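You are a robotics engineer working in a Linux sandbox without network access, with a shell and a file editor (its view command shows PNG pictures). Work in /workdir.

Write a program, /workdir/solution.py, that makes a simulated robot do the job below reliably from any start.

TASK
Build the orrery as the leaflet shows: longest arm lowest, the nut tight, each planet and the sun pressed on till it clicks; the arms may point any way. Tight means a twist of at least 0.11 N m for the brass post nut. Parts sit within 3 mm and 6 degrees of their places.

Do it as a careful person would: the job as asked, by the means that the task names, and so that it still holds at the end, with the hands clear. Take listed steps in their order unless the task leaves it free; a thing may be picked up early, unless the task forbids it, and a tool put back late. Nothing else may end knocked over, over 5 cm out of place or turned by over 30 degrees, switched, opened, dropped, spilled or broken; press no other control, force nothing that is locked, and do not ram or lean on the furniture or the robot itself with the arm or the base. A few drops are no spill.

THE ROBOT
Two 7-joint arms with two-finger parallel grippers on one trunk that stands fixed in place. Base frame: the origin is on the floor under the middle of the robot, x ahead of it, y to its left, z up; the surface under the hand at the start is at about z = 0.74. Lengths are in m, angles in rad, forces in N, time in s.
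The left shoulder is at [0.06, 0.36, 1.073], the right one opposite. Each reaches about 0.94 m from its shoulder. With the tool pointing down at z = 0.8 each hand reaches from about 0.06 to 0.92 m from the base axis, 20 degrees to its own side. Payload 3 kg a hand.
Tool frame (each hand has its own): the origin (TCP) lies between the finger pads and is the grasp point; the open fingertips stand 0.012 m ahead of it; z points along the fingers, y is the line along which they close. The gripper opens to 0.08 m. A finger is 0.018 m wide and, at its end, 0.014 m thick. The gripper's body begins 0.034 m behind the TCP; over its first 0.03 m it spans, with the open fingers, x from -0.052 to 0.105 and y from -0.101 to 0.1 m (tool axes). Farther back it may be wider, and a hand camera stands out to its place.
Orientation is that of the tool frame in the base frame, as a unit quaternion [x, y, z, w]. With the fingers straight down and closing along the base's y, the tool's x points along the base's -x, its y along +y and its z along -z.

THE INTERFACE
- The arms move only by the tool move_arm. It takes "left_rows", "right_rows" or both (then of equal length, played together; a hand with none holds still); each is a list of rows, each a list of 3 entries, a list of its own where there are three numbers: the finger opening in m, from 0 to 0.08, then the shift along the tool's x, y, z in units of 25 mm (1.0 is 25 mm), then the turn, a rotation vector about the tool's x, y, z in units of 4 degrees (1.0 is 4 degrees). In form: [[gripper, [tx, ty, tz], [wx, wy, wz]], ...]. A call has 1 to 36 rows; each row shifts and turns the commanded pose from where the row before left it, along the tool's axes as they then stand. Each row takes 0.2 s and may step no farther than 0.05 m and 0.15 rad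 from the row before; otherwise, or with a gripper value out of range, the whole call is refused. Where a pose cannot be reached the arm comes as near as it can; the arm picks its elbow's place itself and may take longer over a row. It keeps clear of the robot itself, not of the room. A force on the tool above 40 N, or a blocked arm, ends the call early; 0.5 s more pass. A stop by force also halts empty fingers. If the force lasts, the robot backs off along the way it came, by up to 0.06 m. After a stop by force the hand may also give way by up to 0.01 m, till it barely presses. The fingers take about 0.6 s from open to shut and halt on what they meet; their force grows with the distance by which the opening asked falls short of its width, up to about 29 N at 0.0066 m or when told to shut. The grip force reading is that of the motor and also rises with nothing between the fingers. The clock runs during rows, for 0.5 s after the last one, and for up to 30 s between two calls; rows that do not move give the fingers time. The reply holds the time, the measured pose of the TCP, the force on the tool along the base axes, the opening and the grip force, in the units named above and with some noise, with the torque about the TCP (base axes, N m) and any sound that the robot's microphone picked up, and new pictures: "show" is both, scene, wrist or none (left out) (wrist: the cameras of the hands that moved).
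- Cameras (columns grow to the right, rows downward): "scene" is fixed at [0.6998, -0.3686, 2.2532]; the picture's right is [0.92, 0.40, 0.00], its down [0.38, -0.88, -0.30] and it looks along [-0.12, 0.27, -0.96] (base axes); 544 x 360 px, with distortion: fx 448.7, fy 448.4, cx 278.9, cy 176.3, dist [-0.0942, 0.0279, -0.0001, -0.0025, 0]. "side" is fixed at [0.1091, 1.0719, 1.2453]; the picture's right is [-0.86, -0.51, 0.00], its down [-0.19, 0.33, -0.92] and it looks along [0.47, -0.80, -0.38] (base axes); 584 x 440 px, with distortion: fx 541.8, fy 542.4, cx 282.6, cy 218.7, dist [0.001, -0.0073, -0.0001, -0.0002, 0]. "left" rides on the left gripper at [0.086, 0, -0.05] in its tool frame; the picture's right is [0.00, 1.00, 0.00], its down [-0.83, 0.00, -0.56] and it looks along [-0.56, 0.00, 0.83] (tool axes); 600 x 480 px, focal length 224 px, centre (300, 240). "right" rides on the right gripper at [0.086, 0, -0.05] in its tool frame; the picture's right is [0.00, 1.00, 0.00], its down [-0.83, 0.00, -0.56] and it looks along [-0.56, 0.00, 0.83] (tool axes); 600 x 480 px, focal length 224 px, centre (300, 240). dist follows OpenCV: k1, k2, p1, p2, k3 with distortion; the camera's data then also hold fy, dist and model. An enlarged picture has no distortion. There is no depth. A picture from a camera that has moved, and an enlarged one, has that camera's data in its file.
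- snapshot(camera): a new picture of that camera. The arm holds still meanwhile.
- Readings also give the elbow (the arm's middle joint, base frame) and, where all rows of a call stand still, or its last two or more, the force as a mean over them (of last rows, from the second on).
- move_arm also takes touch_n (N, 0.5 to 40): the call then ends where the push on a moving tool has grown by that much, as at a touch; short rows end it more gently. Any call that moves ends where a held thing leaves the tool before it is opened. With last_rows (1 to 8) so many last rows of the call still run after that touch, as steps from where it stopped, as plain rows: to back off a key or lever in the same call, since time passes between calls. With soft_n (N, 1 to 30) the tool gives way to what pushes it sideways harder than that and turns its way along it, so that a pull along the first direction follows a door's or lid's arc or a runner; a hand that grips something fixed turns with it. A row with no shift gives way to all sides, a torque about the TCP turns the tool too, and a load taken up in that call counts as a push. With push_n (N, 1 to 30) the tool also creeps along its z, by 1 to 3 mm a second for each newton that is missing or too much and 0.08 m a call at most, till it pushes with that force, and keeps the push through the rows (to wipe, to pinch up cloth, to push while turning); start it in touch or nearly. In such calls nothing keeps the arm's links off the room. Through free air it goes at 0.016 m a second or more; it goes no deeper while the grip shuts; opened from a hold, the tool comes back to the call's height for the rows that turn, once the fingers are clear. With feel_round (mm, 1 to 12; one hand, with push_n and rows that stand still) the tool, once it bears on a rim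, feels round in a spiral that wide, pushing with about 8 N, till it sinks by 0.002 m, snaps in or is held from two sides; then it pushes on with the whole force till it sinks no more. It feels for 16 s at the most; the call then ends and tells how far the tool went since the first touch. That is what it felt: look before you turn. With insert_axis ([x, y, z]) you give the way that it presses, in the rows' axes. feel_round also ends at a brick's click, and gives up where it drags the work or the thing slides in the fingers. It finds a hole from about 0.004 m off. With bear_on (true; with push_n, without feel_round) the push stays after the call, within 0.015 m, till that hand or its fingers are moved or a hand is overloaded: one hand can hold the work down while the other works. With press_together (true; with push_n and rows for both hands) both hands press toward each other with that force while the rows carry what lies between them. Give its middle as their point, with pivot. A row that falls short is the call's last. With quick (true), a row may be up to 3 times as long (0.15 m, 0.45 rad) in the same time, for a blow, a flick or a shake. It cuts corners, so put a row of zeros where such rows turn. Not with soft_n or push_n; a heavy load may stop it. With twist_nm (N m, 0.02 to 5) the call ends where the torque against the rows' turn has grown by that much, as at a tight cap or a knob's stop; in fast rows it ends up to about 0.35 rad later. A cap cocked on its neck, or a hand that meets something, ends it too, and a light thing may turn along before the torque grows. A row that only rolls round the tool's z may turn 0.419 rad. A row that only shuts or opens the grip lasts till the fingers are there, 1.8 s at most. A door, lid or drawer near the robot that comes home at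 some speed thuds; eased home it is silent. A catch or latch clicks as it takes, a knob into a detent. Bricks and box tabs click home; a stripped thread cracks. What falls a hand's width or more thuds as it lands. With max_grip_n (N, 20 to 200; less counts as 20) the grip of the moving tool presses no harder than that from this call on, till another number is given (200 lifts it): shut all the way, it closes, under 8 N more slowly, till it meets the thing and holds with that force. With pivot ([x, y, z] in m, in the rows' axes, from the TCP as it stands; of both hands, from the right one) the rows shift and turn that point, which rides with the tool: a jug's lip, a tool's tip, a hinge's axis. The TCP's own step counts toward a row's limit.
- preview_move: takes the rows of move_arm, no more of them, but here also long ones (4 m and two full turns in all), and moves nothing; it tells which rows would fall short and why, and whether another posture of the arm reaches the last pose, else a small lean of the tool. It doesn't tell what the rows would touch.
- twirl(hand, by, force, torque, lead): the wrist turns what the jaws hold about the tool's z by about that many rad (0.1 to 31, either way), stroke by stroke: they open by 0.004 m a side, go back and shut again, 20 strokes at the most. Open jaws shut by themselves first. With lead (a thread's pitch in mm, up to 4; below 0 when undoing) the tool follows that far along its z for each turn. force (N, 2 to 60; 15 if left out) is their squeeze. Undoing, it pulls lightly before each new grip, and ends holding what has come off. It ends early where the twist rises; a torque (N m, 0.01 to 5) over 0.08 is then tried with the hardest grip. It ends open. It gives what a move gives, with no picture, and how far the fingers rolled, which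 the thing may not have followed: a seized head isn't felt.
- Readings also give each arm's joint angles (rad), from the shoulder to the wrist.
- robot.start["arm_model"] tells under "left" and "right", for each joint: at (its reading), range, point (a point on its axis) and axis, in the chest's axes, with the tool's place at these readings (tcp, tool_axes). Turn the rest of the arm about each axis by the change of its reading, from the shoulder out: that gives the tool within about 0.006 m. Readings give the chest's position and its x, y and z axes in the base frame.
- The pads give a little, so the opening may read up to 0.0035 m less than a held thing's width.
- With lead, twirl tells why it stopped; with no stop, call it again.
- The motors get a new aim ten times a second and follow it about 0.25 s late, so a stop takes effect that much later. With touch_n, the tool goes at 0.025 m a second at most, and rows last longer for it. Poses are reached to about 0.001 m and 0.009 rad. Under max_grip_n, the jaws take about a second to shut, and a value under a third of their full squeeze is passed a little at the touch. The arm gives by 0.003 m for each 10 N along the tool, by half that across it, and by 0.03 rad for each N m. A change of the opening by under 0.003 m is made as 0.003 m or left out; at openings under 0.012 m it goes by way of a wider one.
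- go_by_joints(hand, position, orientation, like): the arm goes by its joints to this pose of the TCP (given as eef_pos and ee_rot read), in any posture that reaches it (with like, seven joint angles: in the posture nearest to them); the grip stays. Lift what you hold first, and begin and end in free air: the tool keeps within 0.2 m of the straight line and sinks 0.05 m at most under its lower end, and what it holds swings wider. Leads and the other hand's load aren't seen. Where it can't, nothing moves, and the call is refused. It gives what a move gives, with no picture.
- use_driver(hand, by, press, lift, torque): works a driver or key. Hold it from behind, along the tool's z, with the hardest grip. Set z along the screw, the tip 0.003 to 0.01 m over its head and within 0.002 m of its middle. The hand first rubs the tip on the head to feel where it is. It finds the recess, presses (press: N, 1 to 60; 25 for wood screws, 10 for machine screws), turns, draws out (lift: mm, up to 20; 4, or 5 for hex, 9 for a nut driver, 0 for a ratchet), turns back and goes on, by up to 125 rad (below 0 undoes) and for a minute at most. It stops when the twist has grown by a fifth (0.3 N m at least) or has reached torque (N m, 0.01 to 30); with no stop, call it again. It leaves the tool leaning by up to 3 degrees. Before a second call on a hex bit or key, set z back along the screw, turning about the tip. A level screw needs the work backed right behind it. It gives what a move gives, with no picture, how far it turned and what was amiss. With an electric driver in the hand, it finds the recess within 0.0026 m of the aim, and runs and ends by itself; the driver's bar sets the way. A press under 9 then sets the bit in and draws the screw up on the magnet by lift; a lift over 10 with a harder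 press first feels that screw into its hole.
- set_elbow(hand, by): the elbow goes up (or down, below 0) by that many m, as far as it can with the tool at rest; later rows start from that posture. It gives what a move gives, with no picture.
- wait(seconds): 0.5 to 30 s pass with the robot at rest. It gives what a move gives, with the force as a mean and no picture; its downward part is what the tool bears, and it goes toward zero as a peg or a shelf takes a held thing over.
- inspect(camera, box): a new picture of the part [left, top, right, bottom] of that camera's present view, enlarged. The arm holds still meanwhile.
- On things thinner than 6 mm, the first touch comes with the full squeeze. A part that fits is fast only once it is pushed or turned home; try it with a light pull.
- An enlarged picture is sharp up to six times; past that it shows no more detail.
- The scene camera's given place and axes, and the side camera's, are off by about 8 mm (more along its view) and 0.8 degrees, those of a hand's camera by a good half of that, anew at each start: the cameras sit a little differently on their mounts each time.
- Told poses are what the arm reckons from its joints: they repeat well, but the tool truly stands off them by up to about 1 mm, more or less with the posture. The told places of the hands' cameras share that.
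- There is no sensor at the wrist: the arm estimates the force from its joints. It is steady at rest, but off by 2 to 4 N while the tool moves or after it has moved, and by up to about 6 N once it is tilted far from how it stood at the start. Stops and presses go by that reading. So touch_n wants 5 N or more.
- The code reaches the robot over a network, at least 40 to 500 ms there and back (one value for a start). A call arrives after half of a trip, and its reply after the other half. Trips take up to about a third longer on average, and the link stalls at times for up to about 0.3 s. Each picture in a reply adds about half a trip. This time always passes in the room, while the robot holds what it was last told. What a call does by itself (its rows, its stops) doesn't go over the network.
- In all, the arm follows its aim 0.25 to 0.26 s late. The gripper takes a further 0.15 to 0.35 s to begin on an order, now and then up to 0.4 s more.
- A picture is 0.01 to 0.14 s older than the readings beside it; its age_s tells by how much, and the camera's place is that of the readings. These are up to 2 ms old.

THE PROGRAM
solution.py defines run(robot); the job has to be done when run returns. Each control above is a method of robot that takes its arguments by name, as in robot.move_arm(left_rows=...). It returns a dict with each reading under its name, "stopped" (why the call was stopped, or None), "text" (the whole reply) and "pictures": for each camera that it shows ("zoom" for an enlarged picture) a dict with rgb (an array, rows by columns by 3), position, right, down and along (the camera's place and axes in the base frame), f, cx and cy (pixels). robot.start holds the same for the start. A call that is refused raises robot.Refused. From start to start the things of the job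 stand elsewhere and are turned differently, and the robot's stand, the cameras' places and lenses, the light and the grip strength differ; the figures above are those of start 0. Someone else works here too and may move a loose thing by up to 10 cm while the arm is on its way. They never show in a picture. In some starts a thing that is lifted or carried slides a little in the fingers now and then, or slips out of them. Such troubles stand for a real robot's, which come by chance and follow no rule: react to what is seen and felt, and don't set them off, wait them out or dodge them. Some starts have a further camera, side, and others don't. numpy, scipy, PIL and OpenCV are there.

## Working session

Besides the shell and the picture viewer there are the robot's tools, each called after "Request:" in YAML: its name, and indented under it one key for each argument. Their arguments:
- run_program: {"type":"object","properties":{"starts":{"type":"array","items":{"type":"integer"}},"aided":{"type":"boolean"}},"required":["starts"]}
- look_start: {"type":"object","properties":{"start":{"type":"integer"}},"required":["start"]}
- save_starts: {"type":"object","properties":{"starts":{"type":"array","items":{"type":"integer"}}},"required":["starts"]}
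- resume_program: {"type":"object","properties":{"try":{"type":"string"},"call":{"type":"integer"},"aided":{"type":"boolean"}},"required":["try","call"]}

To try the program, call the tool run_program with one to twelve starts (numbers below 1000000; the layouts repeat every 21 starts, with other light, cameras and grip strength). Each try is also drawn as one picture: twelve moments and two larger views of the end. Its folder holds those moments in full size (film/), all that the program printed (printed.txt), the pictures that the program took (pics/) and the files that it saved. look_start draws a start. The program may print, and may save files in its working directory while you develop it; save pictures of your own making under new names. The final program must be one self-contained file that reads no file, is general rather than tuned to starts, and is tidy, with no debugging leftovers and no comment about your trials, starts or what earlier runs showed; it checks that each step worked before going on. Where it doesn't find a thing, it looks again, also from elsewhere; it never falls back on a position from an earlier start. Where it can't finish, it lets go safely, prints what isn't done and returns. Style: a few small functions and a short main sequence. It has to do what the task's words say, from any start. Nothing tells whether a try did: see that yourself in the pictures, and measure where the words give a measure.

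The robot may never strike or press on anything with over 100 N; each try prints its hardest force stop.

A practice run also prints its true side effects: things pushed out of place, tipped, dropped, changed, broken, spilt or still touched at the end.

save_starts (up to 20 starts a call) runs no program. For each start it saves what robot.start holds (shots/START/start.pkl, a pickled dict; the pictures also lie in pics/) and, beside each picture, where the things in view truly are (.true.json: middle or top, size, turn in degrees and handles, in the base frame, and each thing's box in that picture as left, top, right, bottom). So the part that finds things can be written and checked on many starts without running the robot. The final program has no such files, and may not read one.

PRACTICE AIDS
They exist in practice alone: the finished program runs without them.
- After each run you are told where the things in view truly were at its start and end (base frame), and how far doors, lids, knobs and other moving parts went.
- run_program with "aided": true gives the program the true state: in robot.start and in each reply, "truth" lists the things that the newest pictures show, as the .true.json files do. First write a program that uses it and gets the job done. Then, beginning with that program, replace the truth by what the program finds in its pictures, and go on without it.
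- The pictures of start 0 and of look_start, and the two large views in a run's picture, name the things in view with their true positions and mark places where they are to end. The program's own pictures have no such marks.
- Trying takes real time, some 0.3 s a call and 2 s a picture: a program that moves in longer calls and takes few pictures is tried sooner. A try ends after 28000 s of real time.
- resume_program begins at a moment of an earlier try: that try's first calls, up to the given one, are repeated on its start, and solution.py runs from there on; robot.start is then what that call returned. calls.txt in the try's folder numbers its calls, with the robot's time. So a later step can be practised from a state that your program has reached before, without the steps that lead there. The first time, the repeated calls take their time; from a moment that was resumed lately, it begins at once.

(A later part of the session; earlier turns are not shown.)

```bash
cd /workdir; cat src/10_geometry.py src/15_things.py
```

```text
"""Builds the orrery in the leaflet's order: the arms, the nut, the sun, the planets and the ring."""
from contextlib import suppress
from dataclasses import dataclass, field, replace
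from functools import cached_property, lru_cache
from itertools import islice, product

import cv2
import numpy as np
from numpy.linalg import inv, norm
from scipy.sparse.csgraph import dijkstra
from scipy.spatial.transform import Rotation

UP = np.array([0.0, 0.0, 1.0])
TOOL_DOWN = np.diag([-1.0, 1.0, -1.0])
CAMERA_AT = np.array([0.086, 0.0, -0.05])
CAMERA_AXES = np.array([[0.0, -0.8269, -0.5623], [1.0, 0.0, 0.0], [0.0, -0.5623, 0.8269]])
YAWS = np.arange(-180, 180, 15)

TABLE_Z, TRAY_Z = 0.740, 0.749
DIAL_HEIGHT, DIAL_RINGS = 0.019, (0.0647, 0.0446)
COLLAR_HEIGHT, SHOULDER_HEIGHT, POST_HEIGHT = 0.040, 0.129, 0.141
HUB_HEIGHT, SOCKET_HEIGHT, PEG_LENGTH, PIN_LENGTH = 0.011, 0.012, 0.011, 0.0075
NUT_HEIGHT, NUT_PIN_HEIGHT, SUN_RADIUS, SUN_FLAT = 0.030, 0.0405, 0.020, 0.0192
LIKELY, SURE = 0.5, 0.58
TORQUE = 0.2
HOVER, LEAD_IN, SKIM, RETREAT, RELEASE, ROD_OPENING = 0.06, 0.022, 0.01, 0.045, 0.009, 0.015
# how far the tool is to lean from a part's own axis, so that the hand's camera sees it go on
LEANS = {"arm": 0, "nut": 35, "sun": 20, "planet": 34, "ring": 10}

# the arm's colour, length and height, the ball's colours and radius, and the way the arm is to point
PLANETS = {"neptune": ("blue", 0.223, 0.118, "blue", 0.0105, 180),
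           "uranus": ("teal", 0.199, 0.107, "teal", 0.011, -150),
           "saturn": ("yellow", 0.164, 0.094, "yellow", 0.013, 150),
           "jupiter": ("brown", 0.124, 0.080, "brown cream", 0.016, -150),
           "mars": ("red", 0.098, 0.077, "red", 0.0075, 150),
           "earth": ("green", 0.078, 0.064, "sea shoal shore land", 0.0095, -150),
           "venus": ("white", 0.058, 0.053, "white", 0.009, 0),
           "mercury": ("grey", 0.040, 0.044, "grey", 0.007, 150)}
ORDER = [name + " arm" for name in PLANETS] + ["nut", "sun", *list(PLANETS)[4:], *list(PLANETS)[:4], "ring"]

# logarithms of red over green, of blue over green and of the lightness, against the table's; the lightness's spread
COLOURS = {"table": (0, 0, 0, 0.4), "wood": (0.25, -0.35, 0, 0.4), "paper": (0.06, -0.05, 0.35, 0.25),
           "cloth": (-0.35, 0.41, -0.5, 0.5), "navy": (-0.11, 0.35, -0.9, 0.5), "brass": (0.27, -0.93, -0.2, 0.8),
           "blue": (-0.26, 0.77, -0.45, 0.6), "teal": (-0.7, -0.02, -0.1, 0.5), "yellow": (0.21, -0.78, 0, 0.5),
           "brown": (0.41, -0.43, -0.3, 0.35), "red": (0.8, -0.2, -0.4, 0.5), "green": (-0.72, -0.52, -0.35, 0.5),
           "white": (0.08, -0.11, 0.25, 0.3), "grey": (0.045, 0.005, -0.22, 0.25), "cream": (0.12, -0.25, 0.25, 0.3),
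           "orange": (0.62, -1.18, -0.3, 0.6), "sea": (-0.52, 0.32, -0.5, 0.4), "shoal": (-0.66, 0.17, -0.5, 0.4),
           "shore": (-0.7, -0.2, -0.5, 0.4), "land": (-0.62, -0.45, -0.5, 0.4),
           "glint": (0.1, -0.53, 0.55, 0.25), "dull": (0.21, -0.6, -0.3, 0.5)}
BRASS = "brass glint dull"


class Failed(Exception):
    """A step did not work."""


class NoWay(Failed):
    """A hand cannot get where it should."""


class Missing(Failed):
    """A part cannot be found."""


class Dropped(Failed):
    """The held part has left the fingers."""


# ---------------------------------------------------------------- geometry

def unit(v):
    return v / np.maximum(norm(v, axis=-1, keepdims=True), 1e-12)


def turn(rotvecs):
    w = np.asarray(rotvecs, float)
    return Rotation.from_rotvec(w.reshape(-1, 3).copy()).as_matrix().reshape(w.shape + (3,))


def rotvec(R):
    return Rotation.from_matrix(R).as_rotvec()


def spin(degrees, axis=UP):
    return turn(np.radians(degrees)[..., None] * np.asarray(axis))


def swing(a, b):
    """The shortest turn that takes direction a to b."""
    axis = np.cross(a, b)
    return turn(unit(axis + 1e-9) * np.arctan2(norm(axis, axis=-1), (a * b).sum(-1))[..., None])


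def angle(a, b):
    return np.degrees(np.arccos(np.clip((unit(a) * unit(b)).sum(-1), -1, 1)))


def heading(v):
    return np.degrees(np.arctan2(v[..., 1], v[..., 0]))


def toward(degrees):
    a = np.radians(degrees)
    return np.stack([np.cos(a), np.sin(a), 0 * a], -1)


def tool(yaw, pitch=0.0):
    """Fingers down, the camera facing yaw; a pitch leans the fingertips that way too."""
    return spin(yaw) @ spin(pitch, [0, -1, 0]) @ TOOL_DOWN


def pose(p, R=np.eye(3)):
    """A pose as a 4 x 4 matrix, or a stack of them."""
    p = np.asarray(p, float)
    T = np.zeros(np.broadcast_shapes(p.shape[:-1], R.shape[:-2]) + (4, 4))
    T[..., :3, :3], T[..., :3, 3], T[..., 3, 3] = R, p, 1
    return T


def place(T):
    return T[..., :3, 3]


def axes(T):
    return T[..., :3, :3]


def axis(T):
    return T[..., :3, 2]


def shifted(T, by):
    return pose(place(T) + by, axes(T))


def carried(T, points):
    """Points given in the frame T, in the frame that T is given in."""
    points = np.asarray(points, float)
    return points @ np.swapaxes(axes(T), -1, -2) + (place(T)[..., None, :] if points.ndim > 1 else place(T))


def nudged(T, x, about):
    """The pose shifted by x[:3] and turned by x[3:] about a point, all in its own frame."""
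    R = turn(x[..., 3:])
    return T @ pose(x[..., :3] + about - R @ about, R)


def grid(*values):
    """All combinations of the values, one column each."""
    return [column.ravel() for column in np.meshgrid(*values, indexing="ij")]


def line(a, b):
    return np.linspace(a, b, int(np.clip(norm(b - a) / 0.0007, 3, 60)))


def circle(centre, normal, radius):
    u = unit(np.cross(normal, [0.3, 0.5, 0.8]))
    a = np.linspace(0, 2 * np.pi, int(np.clip(radius / 0.00017, 20, 80)), endpoint=False)[:, None]
    return centre + radius * (np.cos(a) * u + np.sin(a) * np.cross(normal, u))


# ---------------------------------------------------------------- things

@dataclass(eq=False)
class Solid:
    """A ball, a drum about z or a block, by its middle and its half sizes."""
    kind: str
    centre: np.ndarray
    half: np.ndarray
    colour: str = None
    bore: float = 0.0
    turned: np.ndarray = None

    def spread(self, offsets):
        return self.centre + (offsets if self.turned is None else offsets @ self.turned.T)

    def gap(self, points):
        """The distance to the surface, below 0 inside."""
        d = points - self.centre
        x, y, z = np.moveaxis(abs(d if self.turned is None else d @ self.turned), -1, 0)
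        if self.kind == "ball":
            return np.sqrt(x * x + y * y + z * z) - self.half[0]
        if self.kind == "drum":
            r = np.sqrt(x * x + y * y)
            out = [np.maximum(r - self.half[0], self.bore - r if self.bore else -1), z - self.half[2]]
        else:
            out = [x - self.half[0], y - self.half[1], z - self.half[2]]
        return np.sqrt(sum(np.maximum(o, 0) ** 2 for o in out)) + np.minimum(np.maximum.reduce(out), 0)

    def beads(self):
        """Small balls that line the surface from inside, as rows of x, y, z and radius."""
        if self.kind == "ball":
            return np.append(self.centre, self.half[0])[None]
        r = min(self.half.min(), max(0.002, 0.36 * self.half.min()))
        room = self.half - r
        cells = np.column_stack(grid(*[np.linspace(-1, 1, int(np.ceil(h / r)) + 1) for h in room]))
        cells = cells[abs(cells).max(1) == 1]
        if self.kind == "drum":
            cells[:, :2] = unit(cells[:, :2]) * abs(cells[:, :2]).max(1, keepdims=True)
        return np.column_stack([self.spread(cells * room), np.full(len(cells), r)])

    def probes(self):
        """Where its colour is to show and where not, each as points and a blur; and how much that counts."""
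        r = np.sort(self.half)[1]
        if r > 0.03:
            rim = toward(np.arange(0, 360, 12))
            rim /= abs(rim).max(1, keepdims=True) if self.kind == "block" else 1
            return [(self.spread(rim * (self.half + out) + self.half * UP), 0.004) for out in (-0.008, 0.008)], 1
        core, longest = np.zeros((1, 3)), np.eye(3)[self.half.argmax()]
        if self.bore > r / 2:
            core, r = toward(np.arange(0, 360, 30)) * (r + self.bore) / 2, (r - self.bore) / 2
        elif self.half.max() > 2 * r:
            core = np.linspace(-longest, longest, 10) * (self.half.max() - r)
        return [(self.spread(core), 0.5 * r), (self.spread(core), 1.5 * r)], min(r, 0.006) ** 2

    def edges(self, eye):
        """The curves that may show as edges from the eye."""
        d, r, h = eye - self.centre, self.half[0], self.half[2] * UP
        if self.kind == "block":
            return [self.spread(line(*self.half * np.roll([[-0.97, y, z], [0.97, y, z]], k, 1)))
                    for y, z, k in product((-1, 1), (-1, 1), range(3))]
        if self.kind == "ball":
            k = r * r / (d @ d)
            return [circle(self.centre + k * d, unit(d), r * np.sqrt(1 - k))]
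        rims = [circle(self.centre + end, UP, radius) for end in (h, -h) for radius in (r, self.bore) if radius]
        side = np.degrees(np.arccos(min(1, r / norm(d[:2]))))
        return rims + [self.centre + r * toward(heading(d) + a) + line(-0.9 * h, 0.9 * h) for a in (side, -side)]


def ball(centre, radius, colour=None):
    return Solid("ball", np.array(centre, float), np.full(3, radius), colour)


def drum(bottom, top, radius, colour=None, bore=0.0, x=0.0):
    return Solid("drum", np.array([x, 0, (bottom + top) / 2]), np.array([radius, radius, (top - bottom) / 2]),
                 colour, bore)


def block(low, high, colour=None):
    return Solid("block", np.add(low, high) / 2, abs(np.subtract(high, low)) / 2, colour)


@dataclass(eq=False)
class Thing:
    """Solids in a frame of their own, z up when built; pose is None while its place is not known."""
    name: str
    kind: str
    solids: list
    pose: np.ndarray = None
    clicked: bool = False
    fitted: bool = False
    shunned: list = field(default_factory=list)

    @cached_property
    def beads(self):
        return np.concatenate([solid.beads() for solid in self.solids])

    @cached_property
    def bounds(self):
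        reach = np.array([s.half if s.turned is None else abs(s.turned) @ s.half for s in self.solids])
        centres = np.array([s.centre for s in self.solids])
        return block((centres - reach).min(0), (centres + reach).max(0))

    def gap(self, points):
        local = carried(inv(self.pose), points)
        return np.minimum.reduce([solid.gap(local) for solid in self.solids])

    def allows(self, points):
        """Whether the points lie away from where it was looked for in vain."""
        return np.all([norm(points - wrong, axis=-1) > 0.015 for wrong in [np.zeros(3), *self.shunned]], 0)

    def at(self, T):
        return Thing(self.name, self.kind, self.solids, T)


def clearances(beads, things, most=0.03):
    """How far each row of beads stays from each thing, up to most."""
    gaps = np.full((len(things), len(beads)), most)
    low, high = (beads[..., :3] - beads[..., 3:]).min(1), (beads[..., :3] + beads[..., 3:]).max(1)
    for thing, gap in zip(things, gaps):
        middle, half = carried(thing.pose, thing.bounds.centre), abs(axes(thing.pose)) @ thing.bounds.half + most
        rows = np.flatnonzero(((low < middle + half) & (high > middle - half)).all(1))
        row, column = np.nonzero((abs(beads[rows, :, :3] - middle) < half + beads[rows, :, 3:]).all(2))
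        near = beads[rows[row], column]
        np.minimum.at(gap, rows[row], thing.gap(near[:, :3]) - near[:, 3])
    return gaps


def clearance(beads, things, most=0.03):
    return clearances(beads, things, most).min(0, initial=most)


def in_sight(eyes, points, things, skip=0.0007):
    """Whether nothing lies on the line between each eye and its point."""
    way = eyes - points
    steps = np.minimum(skip + np.linspace(0, 1, 60) ** 1.7 * 0.25, norm(way, axis=1, keepdims=True) - 0.03)
    line = points[..., None, :] + unit(way)[:, None] * steps[..., None]
    return clearance(np.concatenate([line, np.zeros_like(line[..., :1])], 2), things, 0.001) > -0.0002


def beads_at(poses, beads):
    points = carried(poses, beads[:, :3])
    return np.concatenate([points, np.broadcast_to(beads[:, 3:], points.shape[:-1] + (1,))], -1)


def gaps_at(poses, beads, things, most=0.03):
    """How far the beads stay from the things in each of the poses, up to most."""
    batches = np.array_split(poses, len(poses) * len(beads) // 100000 + 1)
    return np.concatenate([clearance(beads_at(batch, beads), things, most) for batch in batches])


def make_parts():
    """The kit's parts by name."""
    parts = [Thing("stand", "stand", [drum(0, DIAL_HEIGHT, 0.075, "navy"), drum(DIAL_HEIGHT, COLLAR_HEIGHT, 0.017),
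                                      drum(COLLAR_HEIGHT, SHOULDER_HEIGHT, 0.005),
                                      drum(SHOULDER_HEIGHT, POST_HEIGHT - 0.001, 0.0039),
                                      drum(POST_HEIGHT - 0.001, POST_HEIGHT, 0.003)])]
    for name, (colour, length, height, tints, radius, _) in PLANETS.items():
        parts.append(Thing(name + " arm", "arm", [
            drum(0, HUB_HEIGHT, 0.013, BRASS, 0.0051), block([0.013, -0.005, 0], [length + 0.005, 0.005, 0.004], colour),
            drum(0.004, height - SOCKET_HEIGHT, 0.003, x=length),
            drum(height - SOCKET_HEIGHT, height, 0.0055, BRASS, 0.0021, x=length)]))
        collar = PIN_LENGTH - PEG_LENGTH - radius
        tip, flange = collar - PIN_LENGTH, [drum(-0.0043, -0.001, 0.016)] * (name == "saturn")
        parts.append(Thing(name, "planet", [ball([0, 0, 0], radius, tints), *flange, drum(collar, 0.001 - radius, 0.004, BRASS),
                                            drum(tip + 0.002, collar, 0.002, BRASS), drum(tip, tip + 0.002, 0.0014)]))
    parts += [Thing("nut", "nut", [drum(0, NUT_HEIGHT, 0.0108, BRASS), drum(NUT_HEIGHT, NUT_PIN_HEIGHT - 0.001, 0.003, BRASS)]),
              Thing("sun", "sun", [ball([0, 0, 0], SUN_RADIUS, "orange")]),
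              Thing("ring", "ring", [drum(-0.002, 0.002, 0.0225, "cream", 0.01335)])]
    return {part.name: part for part in parts}


def make_room(front, wall):
    """The table, the wall beside it, the shelf over it, and the robot's own platform and mast."""
    return Thing("room", "room", [block([front, wall, 0.6], [front + 0.8, 1.6, TABLE_Z]),
                                  block([-1, wall - 0.3, 0], [2, wall, 2]),
                                  block([front + 0.44, wall, 1.38], [2, 1.6, 2]),
                                  block([front + 0.58, wall, 1.26], [2, 1.6, 2]),
                                  block([-0.2, -0.48, 0.6], [0.17, 0.48, TABLE_Z]), drum(0.6, 2, 0.03, x=-0.163)], np.eye(4))


def make_props():
    """What else lies on the table: a tray on each side, the leaflet and a cloth."""
    props, top = [], TRAY_Z - TABLE_Z
    for name, side in (("left tray", 1), ("right tray", -1)):
        posts = [(-0.1245, 0.06, 0.008), (-0.06, 0.085, 0.008), (0, 0.06, 0.008), (0.055, 0.089, 0.008), (-0.13, 0, 0.004),
                 (0.13, 0, 0.004), (0.13, -0.05, 0.004), (-0.13, -0.1, 0.004), (0.122, 0.074, 0.007 - 0.004 * side)]
        props.append(Thing(name, "tray", [block([-0.159, -0.124, 0], [0.159, 0.124, top], "wood")] + [
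            block([x - w, side * y - w, top], [x + w, side * y + w, top + 0.013]) for x, y, w in posts]))
    sheet = Solid("block", np.array([0.0705, 0, 0.133]), np.array([0.1505, 0.21, 0.002]), "paper", turned=spin(-62, [0, 1, 0]))
    return props + [Thing("leaflet", "leaflet", [sheet, block([0.09, -0.21, 0], [0.2, 0.21, 0.17])]),
                    Thing("cloth", "cloth", [drum(0, 0.06, 0.11, "cloth"), drum(0, 0.035, 0.125), drum(0, 0.085, 0.09)])]


@lru_cache(maxsize=None)
def gripper(millimetres):
    """The gripper at that opening, in the tool's frame, fingers first."""
    w = millimetres / 2000
    fingers = [block([-x, side * w, back], [x, side * (w + thick), front]) for side in (1, -1) for x, thick, back, front
               in ((0.009, 0.015, 0.001, 0.0116), (0.0098, 0.018, -0.012, 0.003), (0.0105, 0.0245, -0.036, -0.010))]
    body = [block([-0.0195, -0.102, -0.06], [0.0195, 0.102, -0.034]), block([-0.024, -0.104, -0.106], [0.024, 0.104, -0.048]),
            block([-0.054, -0.018, -0.084], [-0.02, 0.018, -0.0435]), drum(-0.172, -0.104, 0.047),
            block([-0.03, -0.09, -0.142], [0.03, 0.09, -0.112]), block([0.02, -0.014, -0.1], [0.085, 0.014, -0.07]),
            Solid("block", np.array([0.0905, 0, -0.0645]), np.array([0.0145, 0.0145, 0.0145]), turned=spin(42, [0, 1, 0]))]
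    return Thing("gripper", "gripper", fingers + body)
```

```bash
cd /workdir; cat src/70_steps.py src/90_main.py
```

```text
# ---------------------------------------------------------------- taking and setting down

def pick(world, hand, part, goal, opening):
    """Comes down over the part, takes it, draws it from under the arms if need be, and lifts it."""
    width, slide = pinched(part, goal[None], opening)[0], way_out(world, part)
    hand.other.park()
    hand.grip(opening)
    hand.travel(shifted(goal, HOVER * UP))
    hand.move(goal, touch_n=9)
    if place(hand.pose)[2] < place(goal)[2] + 0.003:
        hand.grip(0)
    if not max(width - 0.007, 0.002) < hand.width < width + 0.004:
        hand.grip(opening)
        hand.move(shifted(goal, HOVER * UP))
        raise Failed(f"the fingers did not get the {part.name}")
    grasp = inv(hand.pose) @ part.pose
    hand.held, hand.grasp, part.clicked = part, shifted(grasp, -place(inv(hand.pose) @ goal) * [0, 1, 0]), False
    on_post = norm(place(part.pose)[:2] - place(world.stand.pose)[:2]) < 0.008
    rise = max(HOVER, on_post * (TABLE_Z + POST_HEIGHT + 0.01 - place(part.pose)[2]))
    for step in [SKIM * UP, slide] * int(slide.any()) + [rise * UP]:
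        if hand.move(shifted(hand.aim, step), touch_n=12):
            hand.move(shifted(hand.aim, (place(goal) - place(hand.aim)) * UP), touch_n=9)
            hand.let_go()
            raise Failed(f"the {part.name} is caught")


def nudge(world, part):
    """Pushes a part on the table a little way into the open, with shut fingers."""
    plan = place(part.pose)[2] < TABLE_Z + 0.04 and plan_nudge(world, part)
    if not plan:
        raise NoWay(f"no hand gets at the {part.name}")
    hand, start, end = plan
    hand.other.park()
    hand.grip(0)
    hand.travel(shifted(start, HOVER * UP))
    if not hand.move(start, touch_n=9):
        hand.move(end, 0.015, touch_n=9)
        hand.move(start, 0.04)
    hand.move(shifted(start, HOVER * UP))
    part.pose = shifted(part.pose, 0.015 * unit(place(end) - place(start)))


def fetch(world, part, plans):
    """Finds the part and picks it up so that one of the plans works; gives the hand."""
    for _ in range(4):
        find(world, part)
        choice = choose_pick(world, part, plans)
        if choice:
            pick(world, choice[0], part, *choice[1:])
            return choice[0]
        nudge(world, part)
    raise NoWay(f"no hand can pick up the {part.name}")


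def lay_down(world, hand):
    """Sets the held part down on a free spot."""
    hand.other.park()
    plan = plan_rest(world, hand, hand.held, hand.grasp)
    if not plan:
        raise NoWay(f"there is no place to set the {hand.held.name} down")
    hand.travel(shifted(plan[0], HOVER * UP))
    hand.move(plan[0], touch_n=9)
    hand.let_go()


def clear_site(world):
    """Moves aside the loose parts that the parts to come would shut in or knock against."""
    for part in (world.parts[name] for name in ORDER):
        ghosts, built = world.ghosts(part), [thing for thing in world.things() if thing.fitted or thing.name not in ORDER]
        if part.fitted or part.pose is None or not ghosts:
            continue
        gap = gaps_at(shifted(part.pose, np.arange(0, 0.13, 0.005)[:, None] * UP), part.beads, ghosts, 0.12).min()
        if gap < 0.008 or gap < 0.12 and not picks(world, part, built + ghosts):
            with suppress(NoWay):
                lay_down(world, fetch(world, part, [plan_rest]))
                find(world, part)


# ---------------------------------------------------------------- putting together

def show_hole(world, hand):
    """Looks at the held sun from three sides till its hole is seen; if it is not, it lies under a finger."""
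    sun = hand.held
    for yaw, pitch in ((0, None), (90, -90), (-90, 0)):
        if pitch is not None:
            x, y, z, turned = grid([0.2, 0.12], [0.2, 0.1, 0.3], [0.2, 0.25, 0.3], [0, 15, -15])
            poses = pose(np.column_stack([world.corner[0] + x, hand.sign * y, TABLE_Z + z]), tool(hand.sign * yaw + turned, pitch + 0 * z))
            hand.other.park()
            hand.travel_to_one(hand.roomy(poses))
            hand.other.face(place(sun.pose), 10, 0.17, yaw=90 * hand.sign)
        T = find_hole(sun, (hand if pitch is None else hand.other).look(place(sun.pose), 0.08))
        if T is not None:
            hand.grasp = pose(place(hand.grasp), axes(inv(hand.pose) @ T))
            return
    hand.grasp = pose(place(hand.grasp), spin(90, [1, 0, 0]))


def find_held(part, views, others):
    """The held part's pose: about as it was thought to be, unless one turned in the fingers fits clearly better."""
    if part.kind == "planet":
        midway = shifted(part.pose, -place(inv(views[0].tool) @ part.pose)[1] * views[0].tool[:3, 1])
        return find_peg(part.at(midway), views, others, held=True)[0]
    grip, evidence = handle(part)[0], Evidence(part, views, others)
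    swings = [spin(np.arange(-180, 180, 6) * (part.kind != "sun"), views[0].tool[:3, 1])]
    swings += [spin(np.arange(-15, 15, 0.7), part.pose[:3, 1])] * (part.kind == "arm")
    seeds = [pose(carried(part.pose, grip) - R @ axes(part.pose) @ grip, R @ axes(part.pose)) for R in swings]
    fits = []
    for T, bonus in ((part.pose, 0.05), (best_fit(part, views, evidence, [part.pose[None], *seeds], grip, others)[0], 0)):
        T = locate(Patch(part.at(T), np.zeros(3), spread=(2, 2, 2)), views, others, 2)
        T, mark = polish(Patch(part.at(T), grip), views, evidence, others, 0.001)
        fits.append((mark + bonus, T))
    return max(fits, key=lambda fit: fit[0])[1]


def find_both(world, part, base, views, others):
    """Finds the held part and what it goes onto, making the cameras agree on the clearer one; gives the latter's match."""
    if base.thing is not world.stand:
        match = register(base, views, others + [part], world.anchor)
        part.pose = find_held(part, views, others + [base.thing])
        return match
    part.pose = find_held(part, views, others + [base.thing])
    register(Patch(part, np.zeros(3), 0.05, (2, 2, 2, 0.5, 0.5, 0.5)), views, others + [base.thing], part.pose)
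    base.thing.pose = locate(replace(base, thing=base.thing.at(world.anchor)), views, others + [part], 1)
    return refine([base], views, others + [part], 0.0005)[1]


def watch(world, hand, afresh=False):
    """Measures the held part and what it goes onto with both hands' cameras, afresh or from what they last showed."""
    part, joint, doubt = hand.held, world.joint(hand.held), 1 if afresh else 0.4
    mouth = carried(joint.seat, joint.tip + joint.depth * UP)
    middle = (carried(joint.base.pose, mouth) + carried(part.pose, joint.tip)) / 2
    views = [eye.look(middle, 0.045 + max(2 * handle(part)[1], 0.03)) for eye in (hand, hand.other)]
    part.pose, others, told = views[0].tool @ hand.grasp, world.covers(part, joint.base), views[1].eye
    spread = [2, 2, 2, 2, 2, 0.1] if part.kind in ("planet", "ring") else [2.5, 2.5, 1.8, 0.1, 0.1, 0.1]
    base, held = Patch(joint.base, mouth, 0.06, doubt * np.array(spread)), Patch(part, handle(part)[0], spread=[2 * doubt ** 2] * 6)
    if not afresh:
        views[1].eye = told + world.skew
        joint.base.pose = locate(base, views, others + [part])
    elif find_both(world, part, base, views, others) < 0.3:
        raise Failed(f"the {joint.base.name} is not where it was")
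    for slack in (0.001, 0.0005):
        (part.pose, joint.base.pose), match = refine([held, base], views, others + [part, joint.base], slack, 0.001 * doubt ** 2)
    hand.grasp, world.skew = inv(views[0].tool) @ part.pose, views[1].eye - told
    if match < 0.35:
        raise Failed(f"the {part.name} cannot be made out in the fingers")


def offset(world, part):
    """The part's seat, turned as the part is; how far its leading point is from its place, and how far it leans."""
    seat, tip = world.seat(part), world.joint(part).tip
    seat = pose(place(seat), swing(axis(part.pose), axis(seat)) @ axes(part.pose))
    return seat, carried(inv(seat), carried(part.pose, tip)) - tip, angle(axis(part.pose), axis(seat))


def line_up(world, hand, bias=np.zeros(3)):
    """Brings the held part to just over what it goes onto; gives the tool's pose with the part on its seat.

    It comes from above and from one side each time, so that the joints' friction always acts alike."""
    part, depth = hand.held, world.joint(hand.held).depth
    aside = 0.002 * unit(np.cross(place(hand.pose) - hand.linkage.points[0], UP))
    for k in range(8):
        seat, miss, lean = offset(world, part)
        if norm((miss - bias)[:2]) < 0.0003 + 0.00006 * k and lean < 2 + 0.3 * k and miss[2] < depth + 0.005:
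            return shifted(hand.aim, -miss[2] * axis(seat))
        aim = bias + 0.35 * (miss - bias) * [1, 1, 0] * (k > 0 and norm((miss - bias)[:2]) < 0.0012)
        high, low = (seat @ pose(aim + (depth + gap) * UP) @ inv(part.pose) @ hand.aim for gap in (0.011, 0.0022))
        things = [thing for thing in hand.obstacles() if thing is not world.joint(part).base]
        if lean > 25 or hand.check(np.array([high, low]), hand.width, things)[1].min() < -0.002:
            raise NoWay(f"the {part.name} has turned too far in the fingers")
        hand.move(shifted(high, aside), 0.04)
        hand.move(low, 0.012)
        watch(world, hand, afresh=k == 4)
    raise Failed(f"the {part.name} cannot be lined up")


def lower(world, hand, height):
    """Lowers the held part to that height over its seat and sees that it got there; gives the tool's pose on the seat."""
    part = hand.held
    for bias in np.array([[0.5, 0, 0], [1, 0, 0], [0.3, 0.6, 0], [0.3, -0.6, 0]]) / 1000:
        home = line_up(world, hand, bias * (part.kind == "arm"))
        over, goal = hand.aim, shifted(home, height * UP)
        hand.move(goal, 0.015, touch_n=9)
        watch(world, hand, afresh=True)
        if abs(offset(world, part)[1][2] - height) < 0.003 and place(hand.pose)[2] < place(goal)[2] + 0.002:
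            return home
        hand.move(shifted(over, 0.006 * UP), 0.03)
        watch(world, hand, afresh=True)
    raise Failed(f"the {part.name} does not slide on")


def slide_on(world, hand):
    """Slides an arm down the post, first past the shoulder below the thread, where its hub may catch."""
    home = lower(world, hand, world.joint(hand.held).depth - (POST_HEIGHT - SHOULDER_HEIGHT) - 0.008)
    hand.move(shifted(home, -0.008 * socket_top(hand.held)[0] * UP), touch_n=10)


def set_on(world, hand):
    """Lowers the nut onto the start of the thread, or the ring to just over Saturn's flange."""
    lower(world, hand, 0.008 if hand.held.kind == "nut" else 0.001)


def press_on(world, hand):
    """Presses the sun or a planet on till it clicks, giving way to the side; harder after each setback."""
    part, home = hand.held, line_up(world, hand)
    up, rest, world.told = axis(world.seat(part)), hand.force, ""
    most = min((20 if part.kind == "planet" else 27) + 5 * world.setbacks, 32)
    for height in np.arange(world.joint(part).depth, -0.02, -0.0015):
        hand.move(shifted(home, height * up), 0.012)
        part.clicked, push = "snap" in world.told, (hand.force - rest) @ up
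        if part.clicked:
            return hand.move(home, 0.02)
        if push > most:
            break
        home = shifted(home, 0.0001 * (hand.force - rest - push * up) * (push > 4))
    raise Failed(f"the {part.name} did not click")


def face_rod(world, helper, arm, hold):
    """Brings the helper's open fingers before the arm's rod; gives the pose in which they are round it."""
    within = inv(arm.pose) @ hold
    helper.grip(ROD_OPENING)
    helper.travel(shifted(hold, -RETREAT * axis(hold)))
    measure_arm(world, arm, [helper.look(carried(arm.pose, socket_top(arm) - 0.03 * UP), 0.13)], 12)
    return arm.pose @ within


def steady(world, hand, hold):
    """Lines the planet up, then has the other hand take its arm by the rod, so that it cannot give way."""
    helper = hand.other
    line_up(world, hand)
    for back in (0.02, 0):
        helper.move(shifted(hold, -back * axis(hold)), 0.03)
    helper.grip(0)
    if not 0.002 < helper.width < 0.012:
        raise Failed(f"the fingers did not get the {hand.held.name} arm")
    watch(world, hand)


def put_on(world, hand, goal, hold):
    """Carries the held part to the orrery and puts it on, while the other hand watches or steadies the arm."""
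    part, joint, helper = hand.held, world.joint(hand.held), hand.other
    above = shifted(goal, (joint.depth + LEAD_IN) * UP)
    if hold is None:
        helper.park()
        hand.travel(above)
        helper.travel_to_one(watchpoints(world, hand, part, goal, world.things()))
    else:
        hand.park()
        hold = face_rod(world, helper, joint.base, hold)
        hand.travel(above)
    try:
        world.anchor = joint.base.pose
        watch(world, hand, afresh=True)
        if hold is not None:
            steady(world, hand, hold)
        {"arm": slide_on, "nut": set_on, "ring": set_on}.get(part.kind, press_on)(world, hand)
        hand.let_go()
    except Failed:
        hand.move(shifted(hand.aim, (place(above) - place(hand.aim))[2] * UP), 0.03)
        raise
    finally:
        if hold is not None and norm(place(helper.aim) - place(hold)) < 0.03:
            helper.let_go()


def tighten(world, nut):
    """Takes the nut from straight above and turns it down till it is tight."""
    point = carried(nut.pose, (NUT_HEIGHT - 0.002) * UP)
    poses, opening = pose(point, tool(YAWS)), handle(nut)[1] + 0.008
    options = [(gap + 0.001 * world.jitter(1)[0] - 0.002 * abs(q[6]), hand, T) for hand in world.hands
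               for T, q, gap in zip(poses, *hand.check_way(poses, HOVER * UP, opening, world.things(), 0.001)) if gap > 0.001]
    if not options:
        raise NoWay("no hand gets at the nut")
    _, hand, goal = max(options, key=lambda option: option[0])
    hand.other.park()
    hand.grip(opening)
    hand.travel(shifted(goal, 0.035 * UP))
    (nut.pose,), _ = refine([Patch(nut, NUT_HEIGHT * UP, spread=(2, 2, 0.1, 0.5, 0.5, 0.1))], [hand.look(point, 0.08)], world.covers(nut), 0.003)
    goal = pose(carried(nut.pose, (NUT_HEIGHT - 0.002) * UP), axes(goal))
    hand.move(shifted(goal, 0.02 * UP), 0.04)
    hand.move(goal, 0.015, touch_n=9)
    tight = 0
    for _ in range(6):
        if tight < 2:
            world.told = ""
            hand.call("twirl", hand=hand.side, by=20, force=20, torque=TORQUE, lead=1.5)
            tight += "rose to the torque" in world.told
    hand.aim = hand.pose
    hand.grip(opening)
    hand.move(shifted(hand.aim, HOVER * UP), 0.05)
    if tight < 2:
        raise Failed("the nut did not come tight")


def height_over_seat(world, part):
    """Looks from two sides how high the part stands over its seat; infinite where it is not there or not in line."""
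    joint = world.joint(part)
    views = two_looks(world, carried(world.seat(part), part.bounds.centre), 2 * norm(part.bounds.half) + 0.06, 25, 35)
    others = world.covers(part, joint.base)
    if part.kind in ("planet", "ring"):
        base = Patch(joint.base, place(joint.seat), 0.06, (2, 2, 2, 2, 2, 0.1))
        joint.base.pose = locate(base, views, others + [part.at(world.seat(part))])
        (joint.base.pose,), _ = refine([base], views, others + [part.at(world.seat(part))], 0.0005)
    turns = spin(np.arange(-45, 46, 1.5)) @ spin(2, [0, 1, 0]) if part.kind == "arm" else np.eye(3)[None]
    rises = np.arange(0, joint.depth + 0.002, 0.002)[:, None, None] * UP
    seeds, evidence = world.seat(part) @ pose(rises, turns).reshape(-1, 4, 4), Evidence(part, views)
    count = 1 if part.kind == "planet" else None
    patch = Patch(part.at(seeds[evidence.score(seeds, count).argmax()]), np.zeros(3), spread=(1.5, 1.5, 2, 2, 2, 2))
    patch.thing.pose = locate(patch, views, others + [joint.base])
    for slack in (0.003 * (part.kind == "arm"), 0):
        (patch.thing.pose,), match = refine([patch], views, others + [joint.base], slack)
    mark = 0.5 * match + 0.7 * evidence.score(patch.thing.pose[None], count)[0] + 0.2 * part.clicked
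    if mark < LIKELY:
        return np.inf
    part.pose = patch.thing.pose
    _, miss, lean = offset(world, part)
    return miss[2] if part.clicked or norm(miss[:2]) < 0.004 and lean < (5 if part.kind == "ring" else 10) else np.inf


def seated(world, part):
    """Looks whether a part that was let go at the orrery is in its place; the nut is turned tight first."""
    if part.pose is None or norm(place(part.pose) - place(world.seat(part))) > 0.15 or place(part.pose)[2] < TABLE_Z + 0.03:
        return False
    review(world)
    height = height_over_seat(world, part)
    if height == np.inf and part.clicked:
        world.note(f"the {part.name} has clicked but is not seen in its place")
        review(world)
        height = height_over_seat(world, part)
    if part.kind == "nut" and height < 0.0105:
        tighten(world, part)
        review(world)
        if not 0.002 > height_over_seat(world, part):
            raise Failed("the nut is not down on the post")
        return True
    return height < (0.0035 if part.kind == "arm" or part.clicked else 0.0022 if part.kind == "ring" else 0.001)


# ---------------------------------------------------------------- the job

def mount(world, hand, plans):
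    """Puts the held part on, or sets it down where the next go has a better chance."""
    for _ in range(3):
        if hand.held.kind == "sun":
            show_hole(world, hand)
        plan = next(filter(None, (plan(world, hand, hand.held, hand.grasp) for plan in plans)), None)
        if not plan:
            break
        try:
            return put_on(world, hand, *plan)
        except Failed as trouble:
            if not hand.held:
                raise
            world.note(trouble)
            review(world)
    lay_down(world, hand)


def build(world, part):
    """Goes at a part till it is seen to sit on its seat."""
    world.setbacks = misses = 0
    for attempt in range(14):
        world.setbacks, plans = max(world.setbacks, attempt - 2), fit_plans(part, attempt)
        try:
            hand = next((hand for hand in world.hands if hand.held), None)
            if hand and hand.held is not part:
                lay_down(world, hand)
            elif hand:
                mount(world, hand, plans)
            elif seated(world, part):
                part.fitted = True
                return
            else:
                if part.kind == "arm":
                    clear_site(world)
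                mount(world, fetch(world, part, plans + [plan_rest]), plans)
        except Failed as trouble:
            misses += isinstance(trouble, Missing)
            if misses > 2:
                raise
            world.note(trouble)
    raise Failed(f"the {part.name} would not go on")


def withdraw(world):
    """Sets down what is still held and takes both hands clear."""
    for hand in world.hands:
        with suppress(Failed):
            if hand.held:
                lay_down(world, hand)
        with suppress(Failed):
            hand.park()


def prepare(world):
    """Takes stock, from other viewpoints again where something was not seen."""
    for _ in range(2):
        try:
            return take_stock(world)
        except Failed as trouble:
            world.note(trouble)
    take_stock(world)


def run(robot):
    world = World(robot)
    try:
        prepare(world)
        for name in ORDER:
            build(world, world.parts[name])
        print("The orrery is built.")
    except Exception as trouble:
        print(f"Stopped: {trouble}. Not done: {', '.join(name for name in ORDER if not world.parts[name].fitted)}.")
    withdraw(world)
```

```bash
cd /workdir; cat src/30_hand.py; cat tools/rp.py
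```

```text
# ---------------------------------------------------------------- the hands

class Linkage:
    """The joints of one arm; postures come in stacks, one to a row."""

    def __init__(self, start, side):
        model = start["arm_model"][side]
        chest, frame = np.array(start["chest position"]), np.array(start["chest axes"])
        self.zero, self.limits = np.array(model["at"]), np.array(model["range"]).T
        self.points = chest + np.array(model["point"] + [model["tcp"]]) @ frame
        self.axes = unit(np.array(model["axis"]) @ frame)
        self.tool = (np.array(model["tool_axes"]) @ frame).T
        self.sense = -np.sign(self.axes[0, 2])

    def forward(self, q):
        """The joints' points and axes, and the tool's pose."""
        R, points, pivots = np.eye(3)[None], [np.tile(self.points[0], (len(q), 1))], []
        for k, step in enumerate(turn((q - self.zero).T[..., None] * self.axes[:, None])):
            R = R @ step
            pivots.append(R @ self.axes[k])
            points.append(points[-1] + R @ (self.points[k + 1] - self.points[k]))
        return np.stack(points[:7], 1), np.stack(pivots, 1), pose(points[7], R @ self.tool)

    def solve(self, poses):
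        """Postures with the elbow upright for these poses, and how far they stay off the joints' ends."""
        bearing = np.radians(heading(place(poses) - 0.2 * axis(poses) - self.points[0]))
        twist = np.arctan2(-poses[:, 1, 0] - poses[:, 0, 1], poses[:, 1, 1] - poses[:, 0, 0])
        q = np.tile([0, 0, 0, 2.0, 0, 1.1, 0], (len(poses), 1))
        q[:, 0], q[:, 6] = -self.sense * bearing, self.sense * (twist - bearing)
        for _ in range(20):
            points, pivots, now = self.forward(q)
            miss = np.hstack([place(poses) - place(now), 0.2 * rotvec(axes(poses @ inv(now)))])
            slope = np.concatenate([np.cross(pivots, place(now)[:, None] - points), 0.2 * pivots], 2)
            slope[:, 2] = 0
            step = np.linalg.solve(slope @ slope.transpose(0, 2, 1) + 1e-4 * np.eye(7), slope @ miss[..., None])[..., 0]
            q = q + step / np.maximum(1, abs(step).max(1, keepdims=True) / 0.4)
        middle = self.limits.mean(0)
        q = (q - middle + np.pi) % (2 * np.pi) - np.pi + middle
        room = np.column_stack([q - self.limits[0], self.limits[1] - q, q[:, 3] - 0.6, 2.0 - abs(q[:, 4])]).min(1)
        return q, np.where(norm(miss, axis=1) < 0.001, room, -1)

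    def beads(self, q):
        """Balls round the links from the upper arm to the wrist, and the tool's pose."""
        points, pivots, T = self.forward(q)
        shoulder, bend, elbow, wrist = points.transpose(1, 0, 2)[1:5]
        back, side = self.sense * pivots[:, 4], -self.sense * pivots[:, 5]
        balls = [(shoulder + part * (bend - shoulder), 0.09) for part in (0.25, 0.5, 0.75, 1)]
        balls += [(shoulder + aside * pivots[:, 1], 0.095) for aside in (-0.05, 0.05)]
        balls += [(elbow, 0.11), (wrist + 0.38 * back, 0.09), (wrist + 0.29 * back, 0.07),
                  (wrist + 0.21 * back + 0.02 * side, 0.07), (wrist + 0.11 * back + 0.07 * side, 0.055),
                  (wrist + 0.07 * side, 0.07), (wrist, 0.068)]
        balls += [(place(T) - depth * axis(T), 0.053) for depth in (0.185, 0.22, 0.255)]
        return np.stack([np.column_stack([centre, np.full(len(q), r)]) for centre, r in balls], 1), T


class Hand:
    """One arm with its gripper and its camera."""

    def __init__(self, robot, side, world):
        self.robot, self.side, self.world = robot, side, world
        self.sign = 1 if side == "left" else -1
        self.linkage = Linkage(robot.start, side)
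        self.home = pose([0.34, 0.38 * self.sign, 1.12], tool(0))
        self.mount, self.cast = np.zeros(6), np.zeros(2)
        self.other = self.held = self.grasp = None
        self.read(robot.start)
        self.aim, self.opening = self.pose, min(self.width, 0.08)
        self.parked = self.body(self.linkage.solve(self.home[None])[0][0])

    def read(self, reply):
        self.pose = pose(reply[self.side + "_eef_pos"], Rotation.from_quat(reply[self.side + "_ee_rot"]).as_matrix())
        self.width = reply[self.side + "_gripper_width"]
        self.joints = np.array(reply[self.side + "_joint angles"])
        self.force = np.array(reply[self.side + "_contact_force"])
        if self.held:
            self.held.pose = self.pose @ self.grasp

    def call(self, control, **arguments):
        """Works one of the robot's controls for this hand; tells why it stopped early, if it did."""
        try:
            reply = getattr(self.robot, control)(**arguments)
        except self.robot.Refused as refusal:
            self.aim = self.pose
            raise NoWay(f"the {self.side} arm: {refusal}") from None
        self.world.told += reply["text"]
        for hand in (self, self.other):
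            hand.read(reply)
        if reply["stopped"] or norm(place(self.aim) - place(self.pose)) > 0.02:
            self.aim = self.pose
        for hand in (self, self.other):
            if hand.held and (hand.width < 0.002 or hand is self and "left the tool" in (reply["stopped"] or "")):
                part, hand.held, hand.opening = hand.held, None, 0.03
                raise Dropped(f"the {part.name} has left the fingers")
        return reply["stopped"]

    def body(self, q=None, opening=None):
        """The arm and its gripper as things to keep clear of."""
        beads, T = self.linkage.beads((self.joints if q is None else q)[None])
        base = [ball(self.linkage.points[0] - depth * UP, 0.1) for depth in (0, 0.12, 0.24)]
        return [Thing("arm", "robot", [ball(b[:3], b[3]) for b in beads[0]] + base, np.eye(4)),
                gripper(round(1000 * (self.width if opening is None else opening))).at(T[0])]

    def obstacles(self):
        return [thing for thing in self.world.things() if thing is not self.held] + self.other.body()

    def check(self, poses, opening, things, load=None):
        """Postures for these poses, and by how much each is clear of the things; -1 where it is out of reach."""
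        beads = gripper(round(1000 * opening)).beads
        gaps = gaps_at(poses, beads if load is None else np.vstack([beads, load]), things)
        q, free = np.zeros((len(poses), 7)), np.flatnonzero(gaps > 0)
        if len(free):
            q[free], room = self.linkage.solve(poses[free])
            links = clearance(self.linkage.beads(q[free])[0], things)
            gaps[free] = np.where(room > 0.06, np.minimum.reduce([gaps[free], links, room / 20]), -1)
        return q, gaps

    def check_way(self, goals, way, opening, things, least):
        """Like check, but for the whole straight way from each goal back to goal + way; only those over least count."""
        q, gaps = self.check(goals, opening, things)
        for part in np.linspace(1, 0, int(norm(way, axis=-1).max() / 0.018) + 2)[:-1]:
            left = np.flatnonzero(gaps > least)
            if len(left):
                gaps[left] = np.minimum(gaps[left], self.check(shifted(goals, part * way)[left], opening, things)[1])
        return q, gaps

    def load(self):
        return beads_at(self.grasp, self.held.beads) if self.held else None

    def gaps(self, postures, things):
        """How far the arm with its load stays from each thing in these postures; and the tool's poses."""
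        links, poses = self.linkage.beads(postures)
        beads = gripper(round(1000 * self.width)).beads
        beads = beads_at(poses, np.vstack([beads, self.load()]) if self.held else beads)
        return np.minimum(clearances(beads, things), clearances(links, things)), poses

    def stops(self, goal, spare):
        """Poses to go by, with their postures and costs: the present one, the goal, some round both and spare ones by chance.

        A load is to stay over the table."""
        steps = [rise * UP for rise in (0.04, 0.09, 0.15, 0.23, 0.32)]
        steps += [0.07 * toward(a) + rise * UP for a in range(0, 360, 60) for rise in (0.01, 0.16)]
        half = pose((place(self.pose) + place(goal)) / 2 * [0.85, 1, 0] + 1.08 * UP, tool(-20 * self.sign))
        stops = [self.pose, goal, half, self.home] + [shifted(end, step) for end in (self.pose, goal) for step in steps]
        random = self.world.random
        for end in (self.pose, goal):
            x = random.normal([0, 0, -0.06, 0, 0, 0], [0.06, 0.06, 0.06, 0.2, 0.2, 0.4], (spare, 6)) * random.random((spare, 1))
            stops += list(shifted(nudged(end, x, np.zeros(3)), 0.15 * random.random((spare, 1)) ** 2 * UP))
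        stops = np.array(stops)
        q, room = self.linkage.solve(stops)
        q[0], room[0] = self.joints, 1
        costs = np.array([0, 0, 0.5, 0.5] + [0.2 + 8 * norm(step[:2]) for step in steps] * 2 + [0.8] * 2 * spare)
        if self.held:
            costs += 2 * (carried(stops @ self.grasp, self.held.bounds.centre)[:, 0] < self.world.corner[0] + 0.05)
        return stops, q, np.where(room > 0.03, costs, np.inf)

    def route(self, goal, barred, spare):
        """The shortest way to the goal that keeps clear, by more the farther from both ends; as poses with postures."""
        things, (stops, q, costs) = self.obstacles(), self.stops(goal, spare)
        at_ends = np.clip(self.gaps(q[:2], things)[0], [-1, -0.004], 0.004)

        def clear(postures):
            gaps, poses = self.gaps(postures, things)
            gone = norm(carried(poses, CAMERA_AT * [[0], [1]]) - carried(stops[:2], CAMERA_AT * [[0], [1]])[:, None], axis=-1).max(-1)
            return (gaps > np.minimum((at_ends[..., None] + 0.15 * gone).min(1), 0.018) - 0.001).all(0)

        apart, passed = abs(q[:, None] - q).max(2), set()
        costs = np.where(clear(q), costs, np.inf) + 0.3 * apart + 3 * norm(place(stops)[:, None] - place(stops), axis=2) + 0.01
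        for start, end in barred:
            costs[np.ix_(abs(q - start).max(1) < 0.4, abs(q - end).max(1) < 0.4)] = np.inf
        for _ in range(250):
            before, way = dijkstra(costs, indices=0, return_predecessors=True)[1], [1]
            if before[1] < 0:
                break
            while way[0]:
                way.insert(0, before[way[0]])
            for a, b in zip(way, way[1:]):
                if (a, b) not in passed and not clear(np.linspace(q[a], q[b], int(apart[a, b] / 0.04) + 3)).all():
                    costs[a, b] = np.inf
                    costs[:, b] += 0.03
                    break
                passed.add((a, b))
            else:
                return list(zip(stops[way[1:]], q[way[1:]]))
        return []

    def swing_to(self, goal, q, longest=0.9):
        """Goes by the joints in short legs, for on a long one the tool may swing wide; by rows where that is refused."""
        postures = np.linspace(self.joints, q, int(abs(q - self.joints).max() / longest) + 2)[1:]
        for T, posture in zip([*self.linkage.forward(postures)[2][:-1], goal], postures):
            try:
                self.aim = T
                stopped = self.call("go_by_joints", hand=self.side, position=place(T).tolist(), like=posture.tolist(),
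                                    orientation=Rotation.from_matrix(axes(T)).as_quat().tolist())
            except NoWay:
                stopped = self.swing_to(T, posture, longest / 2) if longest > 0.5 else self.move(T, 0.06)
            if stopped:
                raise Failed(f"the {self.side} arm was stopped: {stopped}")
            if norm(place(self.pose) - place(T)) > 0.005:
                raise NoWay(f"the {self.side} arm falls short")

    def travel(self, goal):
        """Goes through free air to the goal; by another way where the robot does not go along."""
        barred = []
        for spare in (0, 30, 60, 60):
            way = self.route(goal, barred, spare)
            try:
                for stop, q in way:
                    self.swing_to(stop, q)
                if way:
                    return
            except NoWay:
                barred.append((self.joints, q))
        raise NoWay(f"the {self.side} hand finds no clear way to {np.round(place(goal), 3)}")

    def travel_to_one(self, poses):
        """Goes to the first of these poses that it can get to."""
        for goal in islice(poses, 6):
            with suppress(NoWay):
                return self.travel(goal)
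        raise NoWay(f"the {self.side} hand finds no room")

    def roomy(self, poses):
        """Those of the poses in which the hand and its load are well clear of everything."""
        return poses[self.check(poses, self.width, self.obstacles(), self.load())[1] > 0.018]

    def park(self):
        """Gets out of the other hand's way: to its home, or with a part in the fingers to low over its tray."""
        spot = place(self.world.props[self.sign < 0].pose) + [0.03, 0.05 * self.sign, 0] if self.held else place(self.home)
        if not self.held and norm(place(self.pose) - spot) > 0.02:
            self.travel(self.home)
        if self.held and norm((place(self.pose) - spot)[:2]) > 0.02:
            heights, turned = grid(np.arange(0.07, 0.36, 0.04), [0, 45, -45, 90, -90, 180])
            self.travel_to_one(self.roomy(pose(spot + heights[:, None] * UP, spin(turned) @ axes(self.pose))))

    def play(self, poses, **options):
        """Goes through the poses, in the steps that the robot resolves; tells why it stopped early, if it did."""
        rows = []
        for T in poses:
            step = inv(self.aim) @ T
            shift, twist = np.round(place(step), 4), 2 * np.round(rotvec(axes(step)) / 2, 4)
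            rows.append([self.opening, (shift / 0.025).tolist(), (twist / np.radians(4)).tolist()])
            self.aim = self.aim @ pose(shift, turn(twist))
        return self.call("move_arm", **{self.side + "_rows": rows}, **options)

    def move(self, goal, speed=0.1, **options):
        """A short straight move."""
        way, twist = place(goal) - place(self.aim), rotvec(axes(goal @ inv(self.aim)))
        n = min(36, int(max(norm(way) / (0.2 * speed), norm(twist) / 0.06)) + 1)
        parts = np.arange(1, n + 1)[:, None] / n
        return self.play(pose(place(self.aim) + parts * way, turn(parts * twist) @ axes(self.aim)), **options)

    def grip(self, opening):
        self.opening = float(np.clip(opening, 0, 0.08))
        self.play([self.aim] * 2)

    def let_go(self):
        """Opens a little and draws the fingers back."""
        self.held = None
        self.grip(max(self.width + RELEASE + 0.002, ROD_OPENING))
        self.move(shifted(self.aim, -RETREAT * axis(self.aim)), 0.06)

    def look(self, point, span):
        """A picture, enlarged so that it shows about that span round the point."""
        v = carried(inv(self.pose @ pose(CAMERA_AT, CAMERA_AXES) @ pose(self.mount[:3])), point)
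        half = np.array([300, 240]) * np.clip(223.5 * span * norm(v) / v[2] ** 2 / 480, 1 / 6, 1)
        middle = np.clip([300, 240] + 223.5 * v[:2] / v[2], half, [600, 480] - half)
        box = [int(round(b)) for b in (*(middle - half), *(middle + half))]
        return View(self.robot.inspect(camera=self.side, box=box)["pictures"]["zoom"], self, point)

    def viewpoints(self, point, elevation, distance, things, yaw=None, unlike=None):
        """Poses with a clear view of the point, the best first: about as wished, or well apart from the eye unlike."""
        yaws, elevations, distances, raised = grid(YAWS, np.arange(90, 0, -10), distance * np.array([1, 1.25, 1.6]), [0, 14, 28])
        R = tool(yaws, 55.8 - elevations + raised)
        eyes = point - distances[:, None] * (spin(yaws) @ spin(elevations, [0, 1, 0]))[..., 0]
        poses = pose(eyes - R @ CAMERA_AT, R)
        costs = abs(elevations - elevation) / 15 + 5 * (distances / distance - 1) + abs(raised - 14) / 40
        costs += norm(rotvec(axes(poses @ inv(self.pose))), axis=1) / 2 + norm(place(poses) - place(self.pose), axis=1)
        costs += self.world.jitter(len(costs))
        if yaw is not None:
            costs += angle(toward(yaws), toward(yaw)) / 15
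        if unlike is not None:
            costs += np.maximum(abs(angle(eyes - point, unlike - point) - 90) - 25, 0) / 8
        for batch in np.array_split(np.argsort(costs)[:1200], 12):
            batch = batch[self.check(poses[batch], self.width, things, self.load())[1] > 0.018]
            yield from poses[batch[in_sight(eyes[batch], point, [t for t in things if t.kind != "unseen"], 0.028)][:3]]

    def face(self, point, elevation, distance, **wishes):
        """Brings the camera to a clear view of the point."""
        self.travel_to_one(self.viewpoints(point, elevation, distance, self.obstacles(), **wishes))


"""replay: R=Replay('39_1'); w=R.world(pic); v=R.view(w,pic)"""
from sv import *
class Replay:
    def __init__(s,run):
        s.run=run; s.d=pickle.load(open(rundir(run)+'/log.pkl','rb')); s.files=[f for f in pics(run) if f.endswith('zoom.png')]; s.truth=s.d['truth']; s.files=s.files[-max(s.d['looks']):]
    def world(s,k):
        w=World(Stub(s.d['start'])); e=s.d['looks'][k]; d=e['state']
        for n,(T,f) in d['parts'].items(): w.parts[n].pose=None if T is None else np.array(T); w.parts[n].fitted=f
        for p,T in zip(w.props,d['props']): p.pose=T
        w.corner=np.array(d['corner']); w.room=make_room(*w.corner[:2]); w.unseen=[]; w.truth=s.truth
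        for h in w.hands: h.mount,h.cast=np.array(d['mount'][h.side]),np.array(d['cast'][h.side])
        for side,name,grasp in e['held']:
            h=getattr(w,side); h.held,h.grasp=w.parts[name],grasp
        s.pose(w,k); return w
    def pose(s,w,k):
        e=s.d['looks'][k]; h=getattr(w,e['side']); (h.joints,h.width),(h.other.joints,h.other.width)=e['own'],e['other']
        for g in w.hands: g.pose=g.aim=g.linkage.forward(g.joints[None])[2][0]
        return h
    def view(s,w,k):
        h=s.pose(w,k); v=View(picture(s.files[k-1]),h,s.d['looks'][k]['point']); h.pose=h.aim=v.tool; return v
def show(ims,cols,scale=1,labels=None): montage(ims,cols,'/workdir/view/a.png',scale,labels=labels)
```

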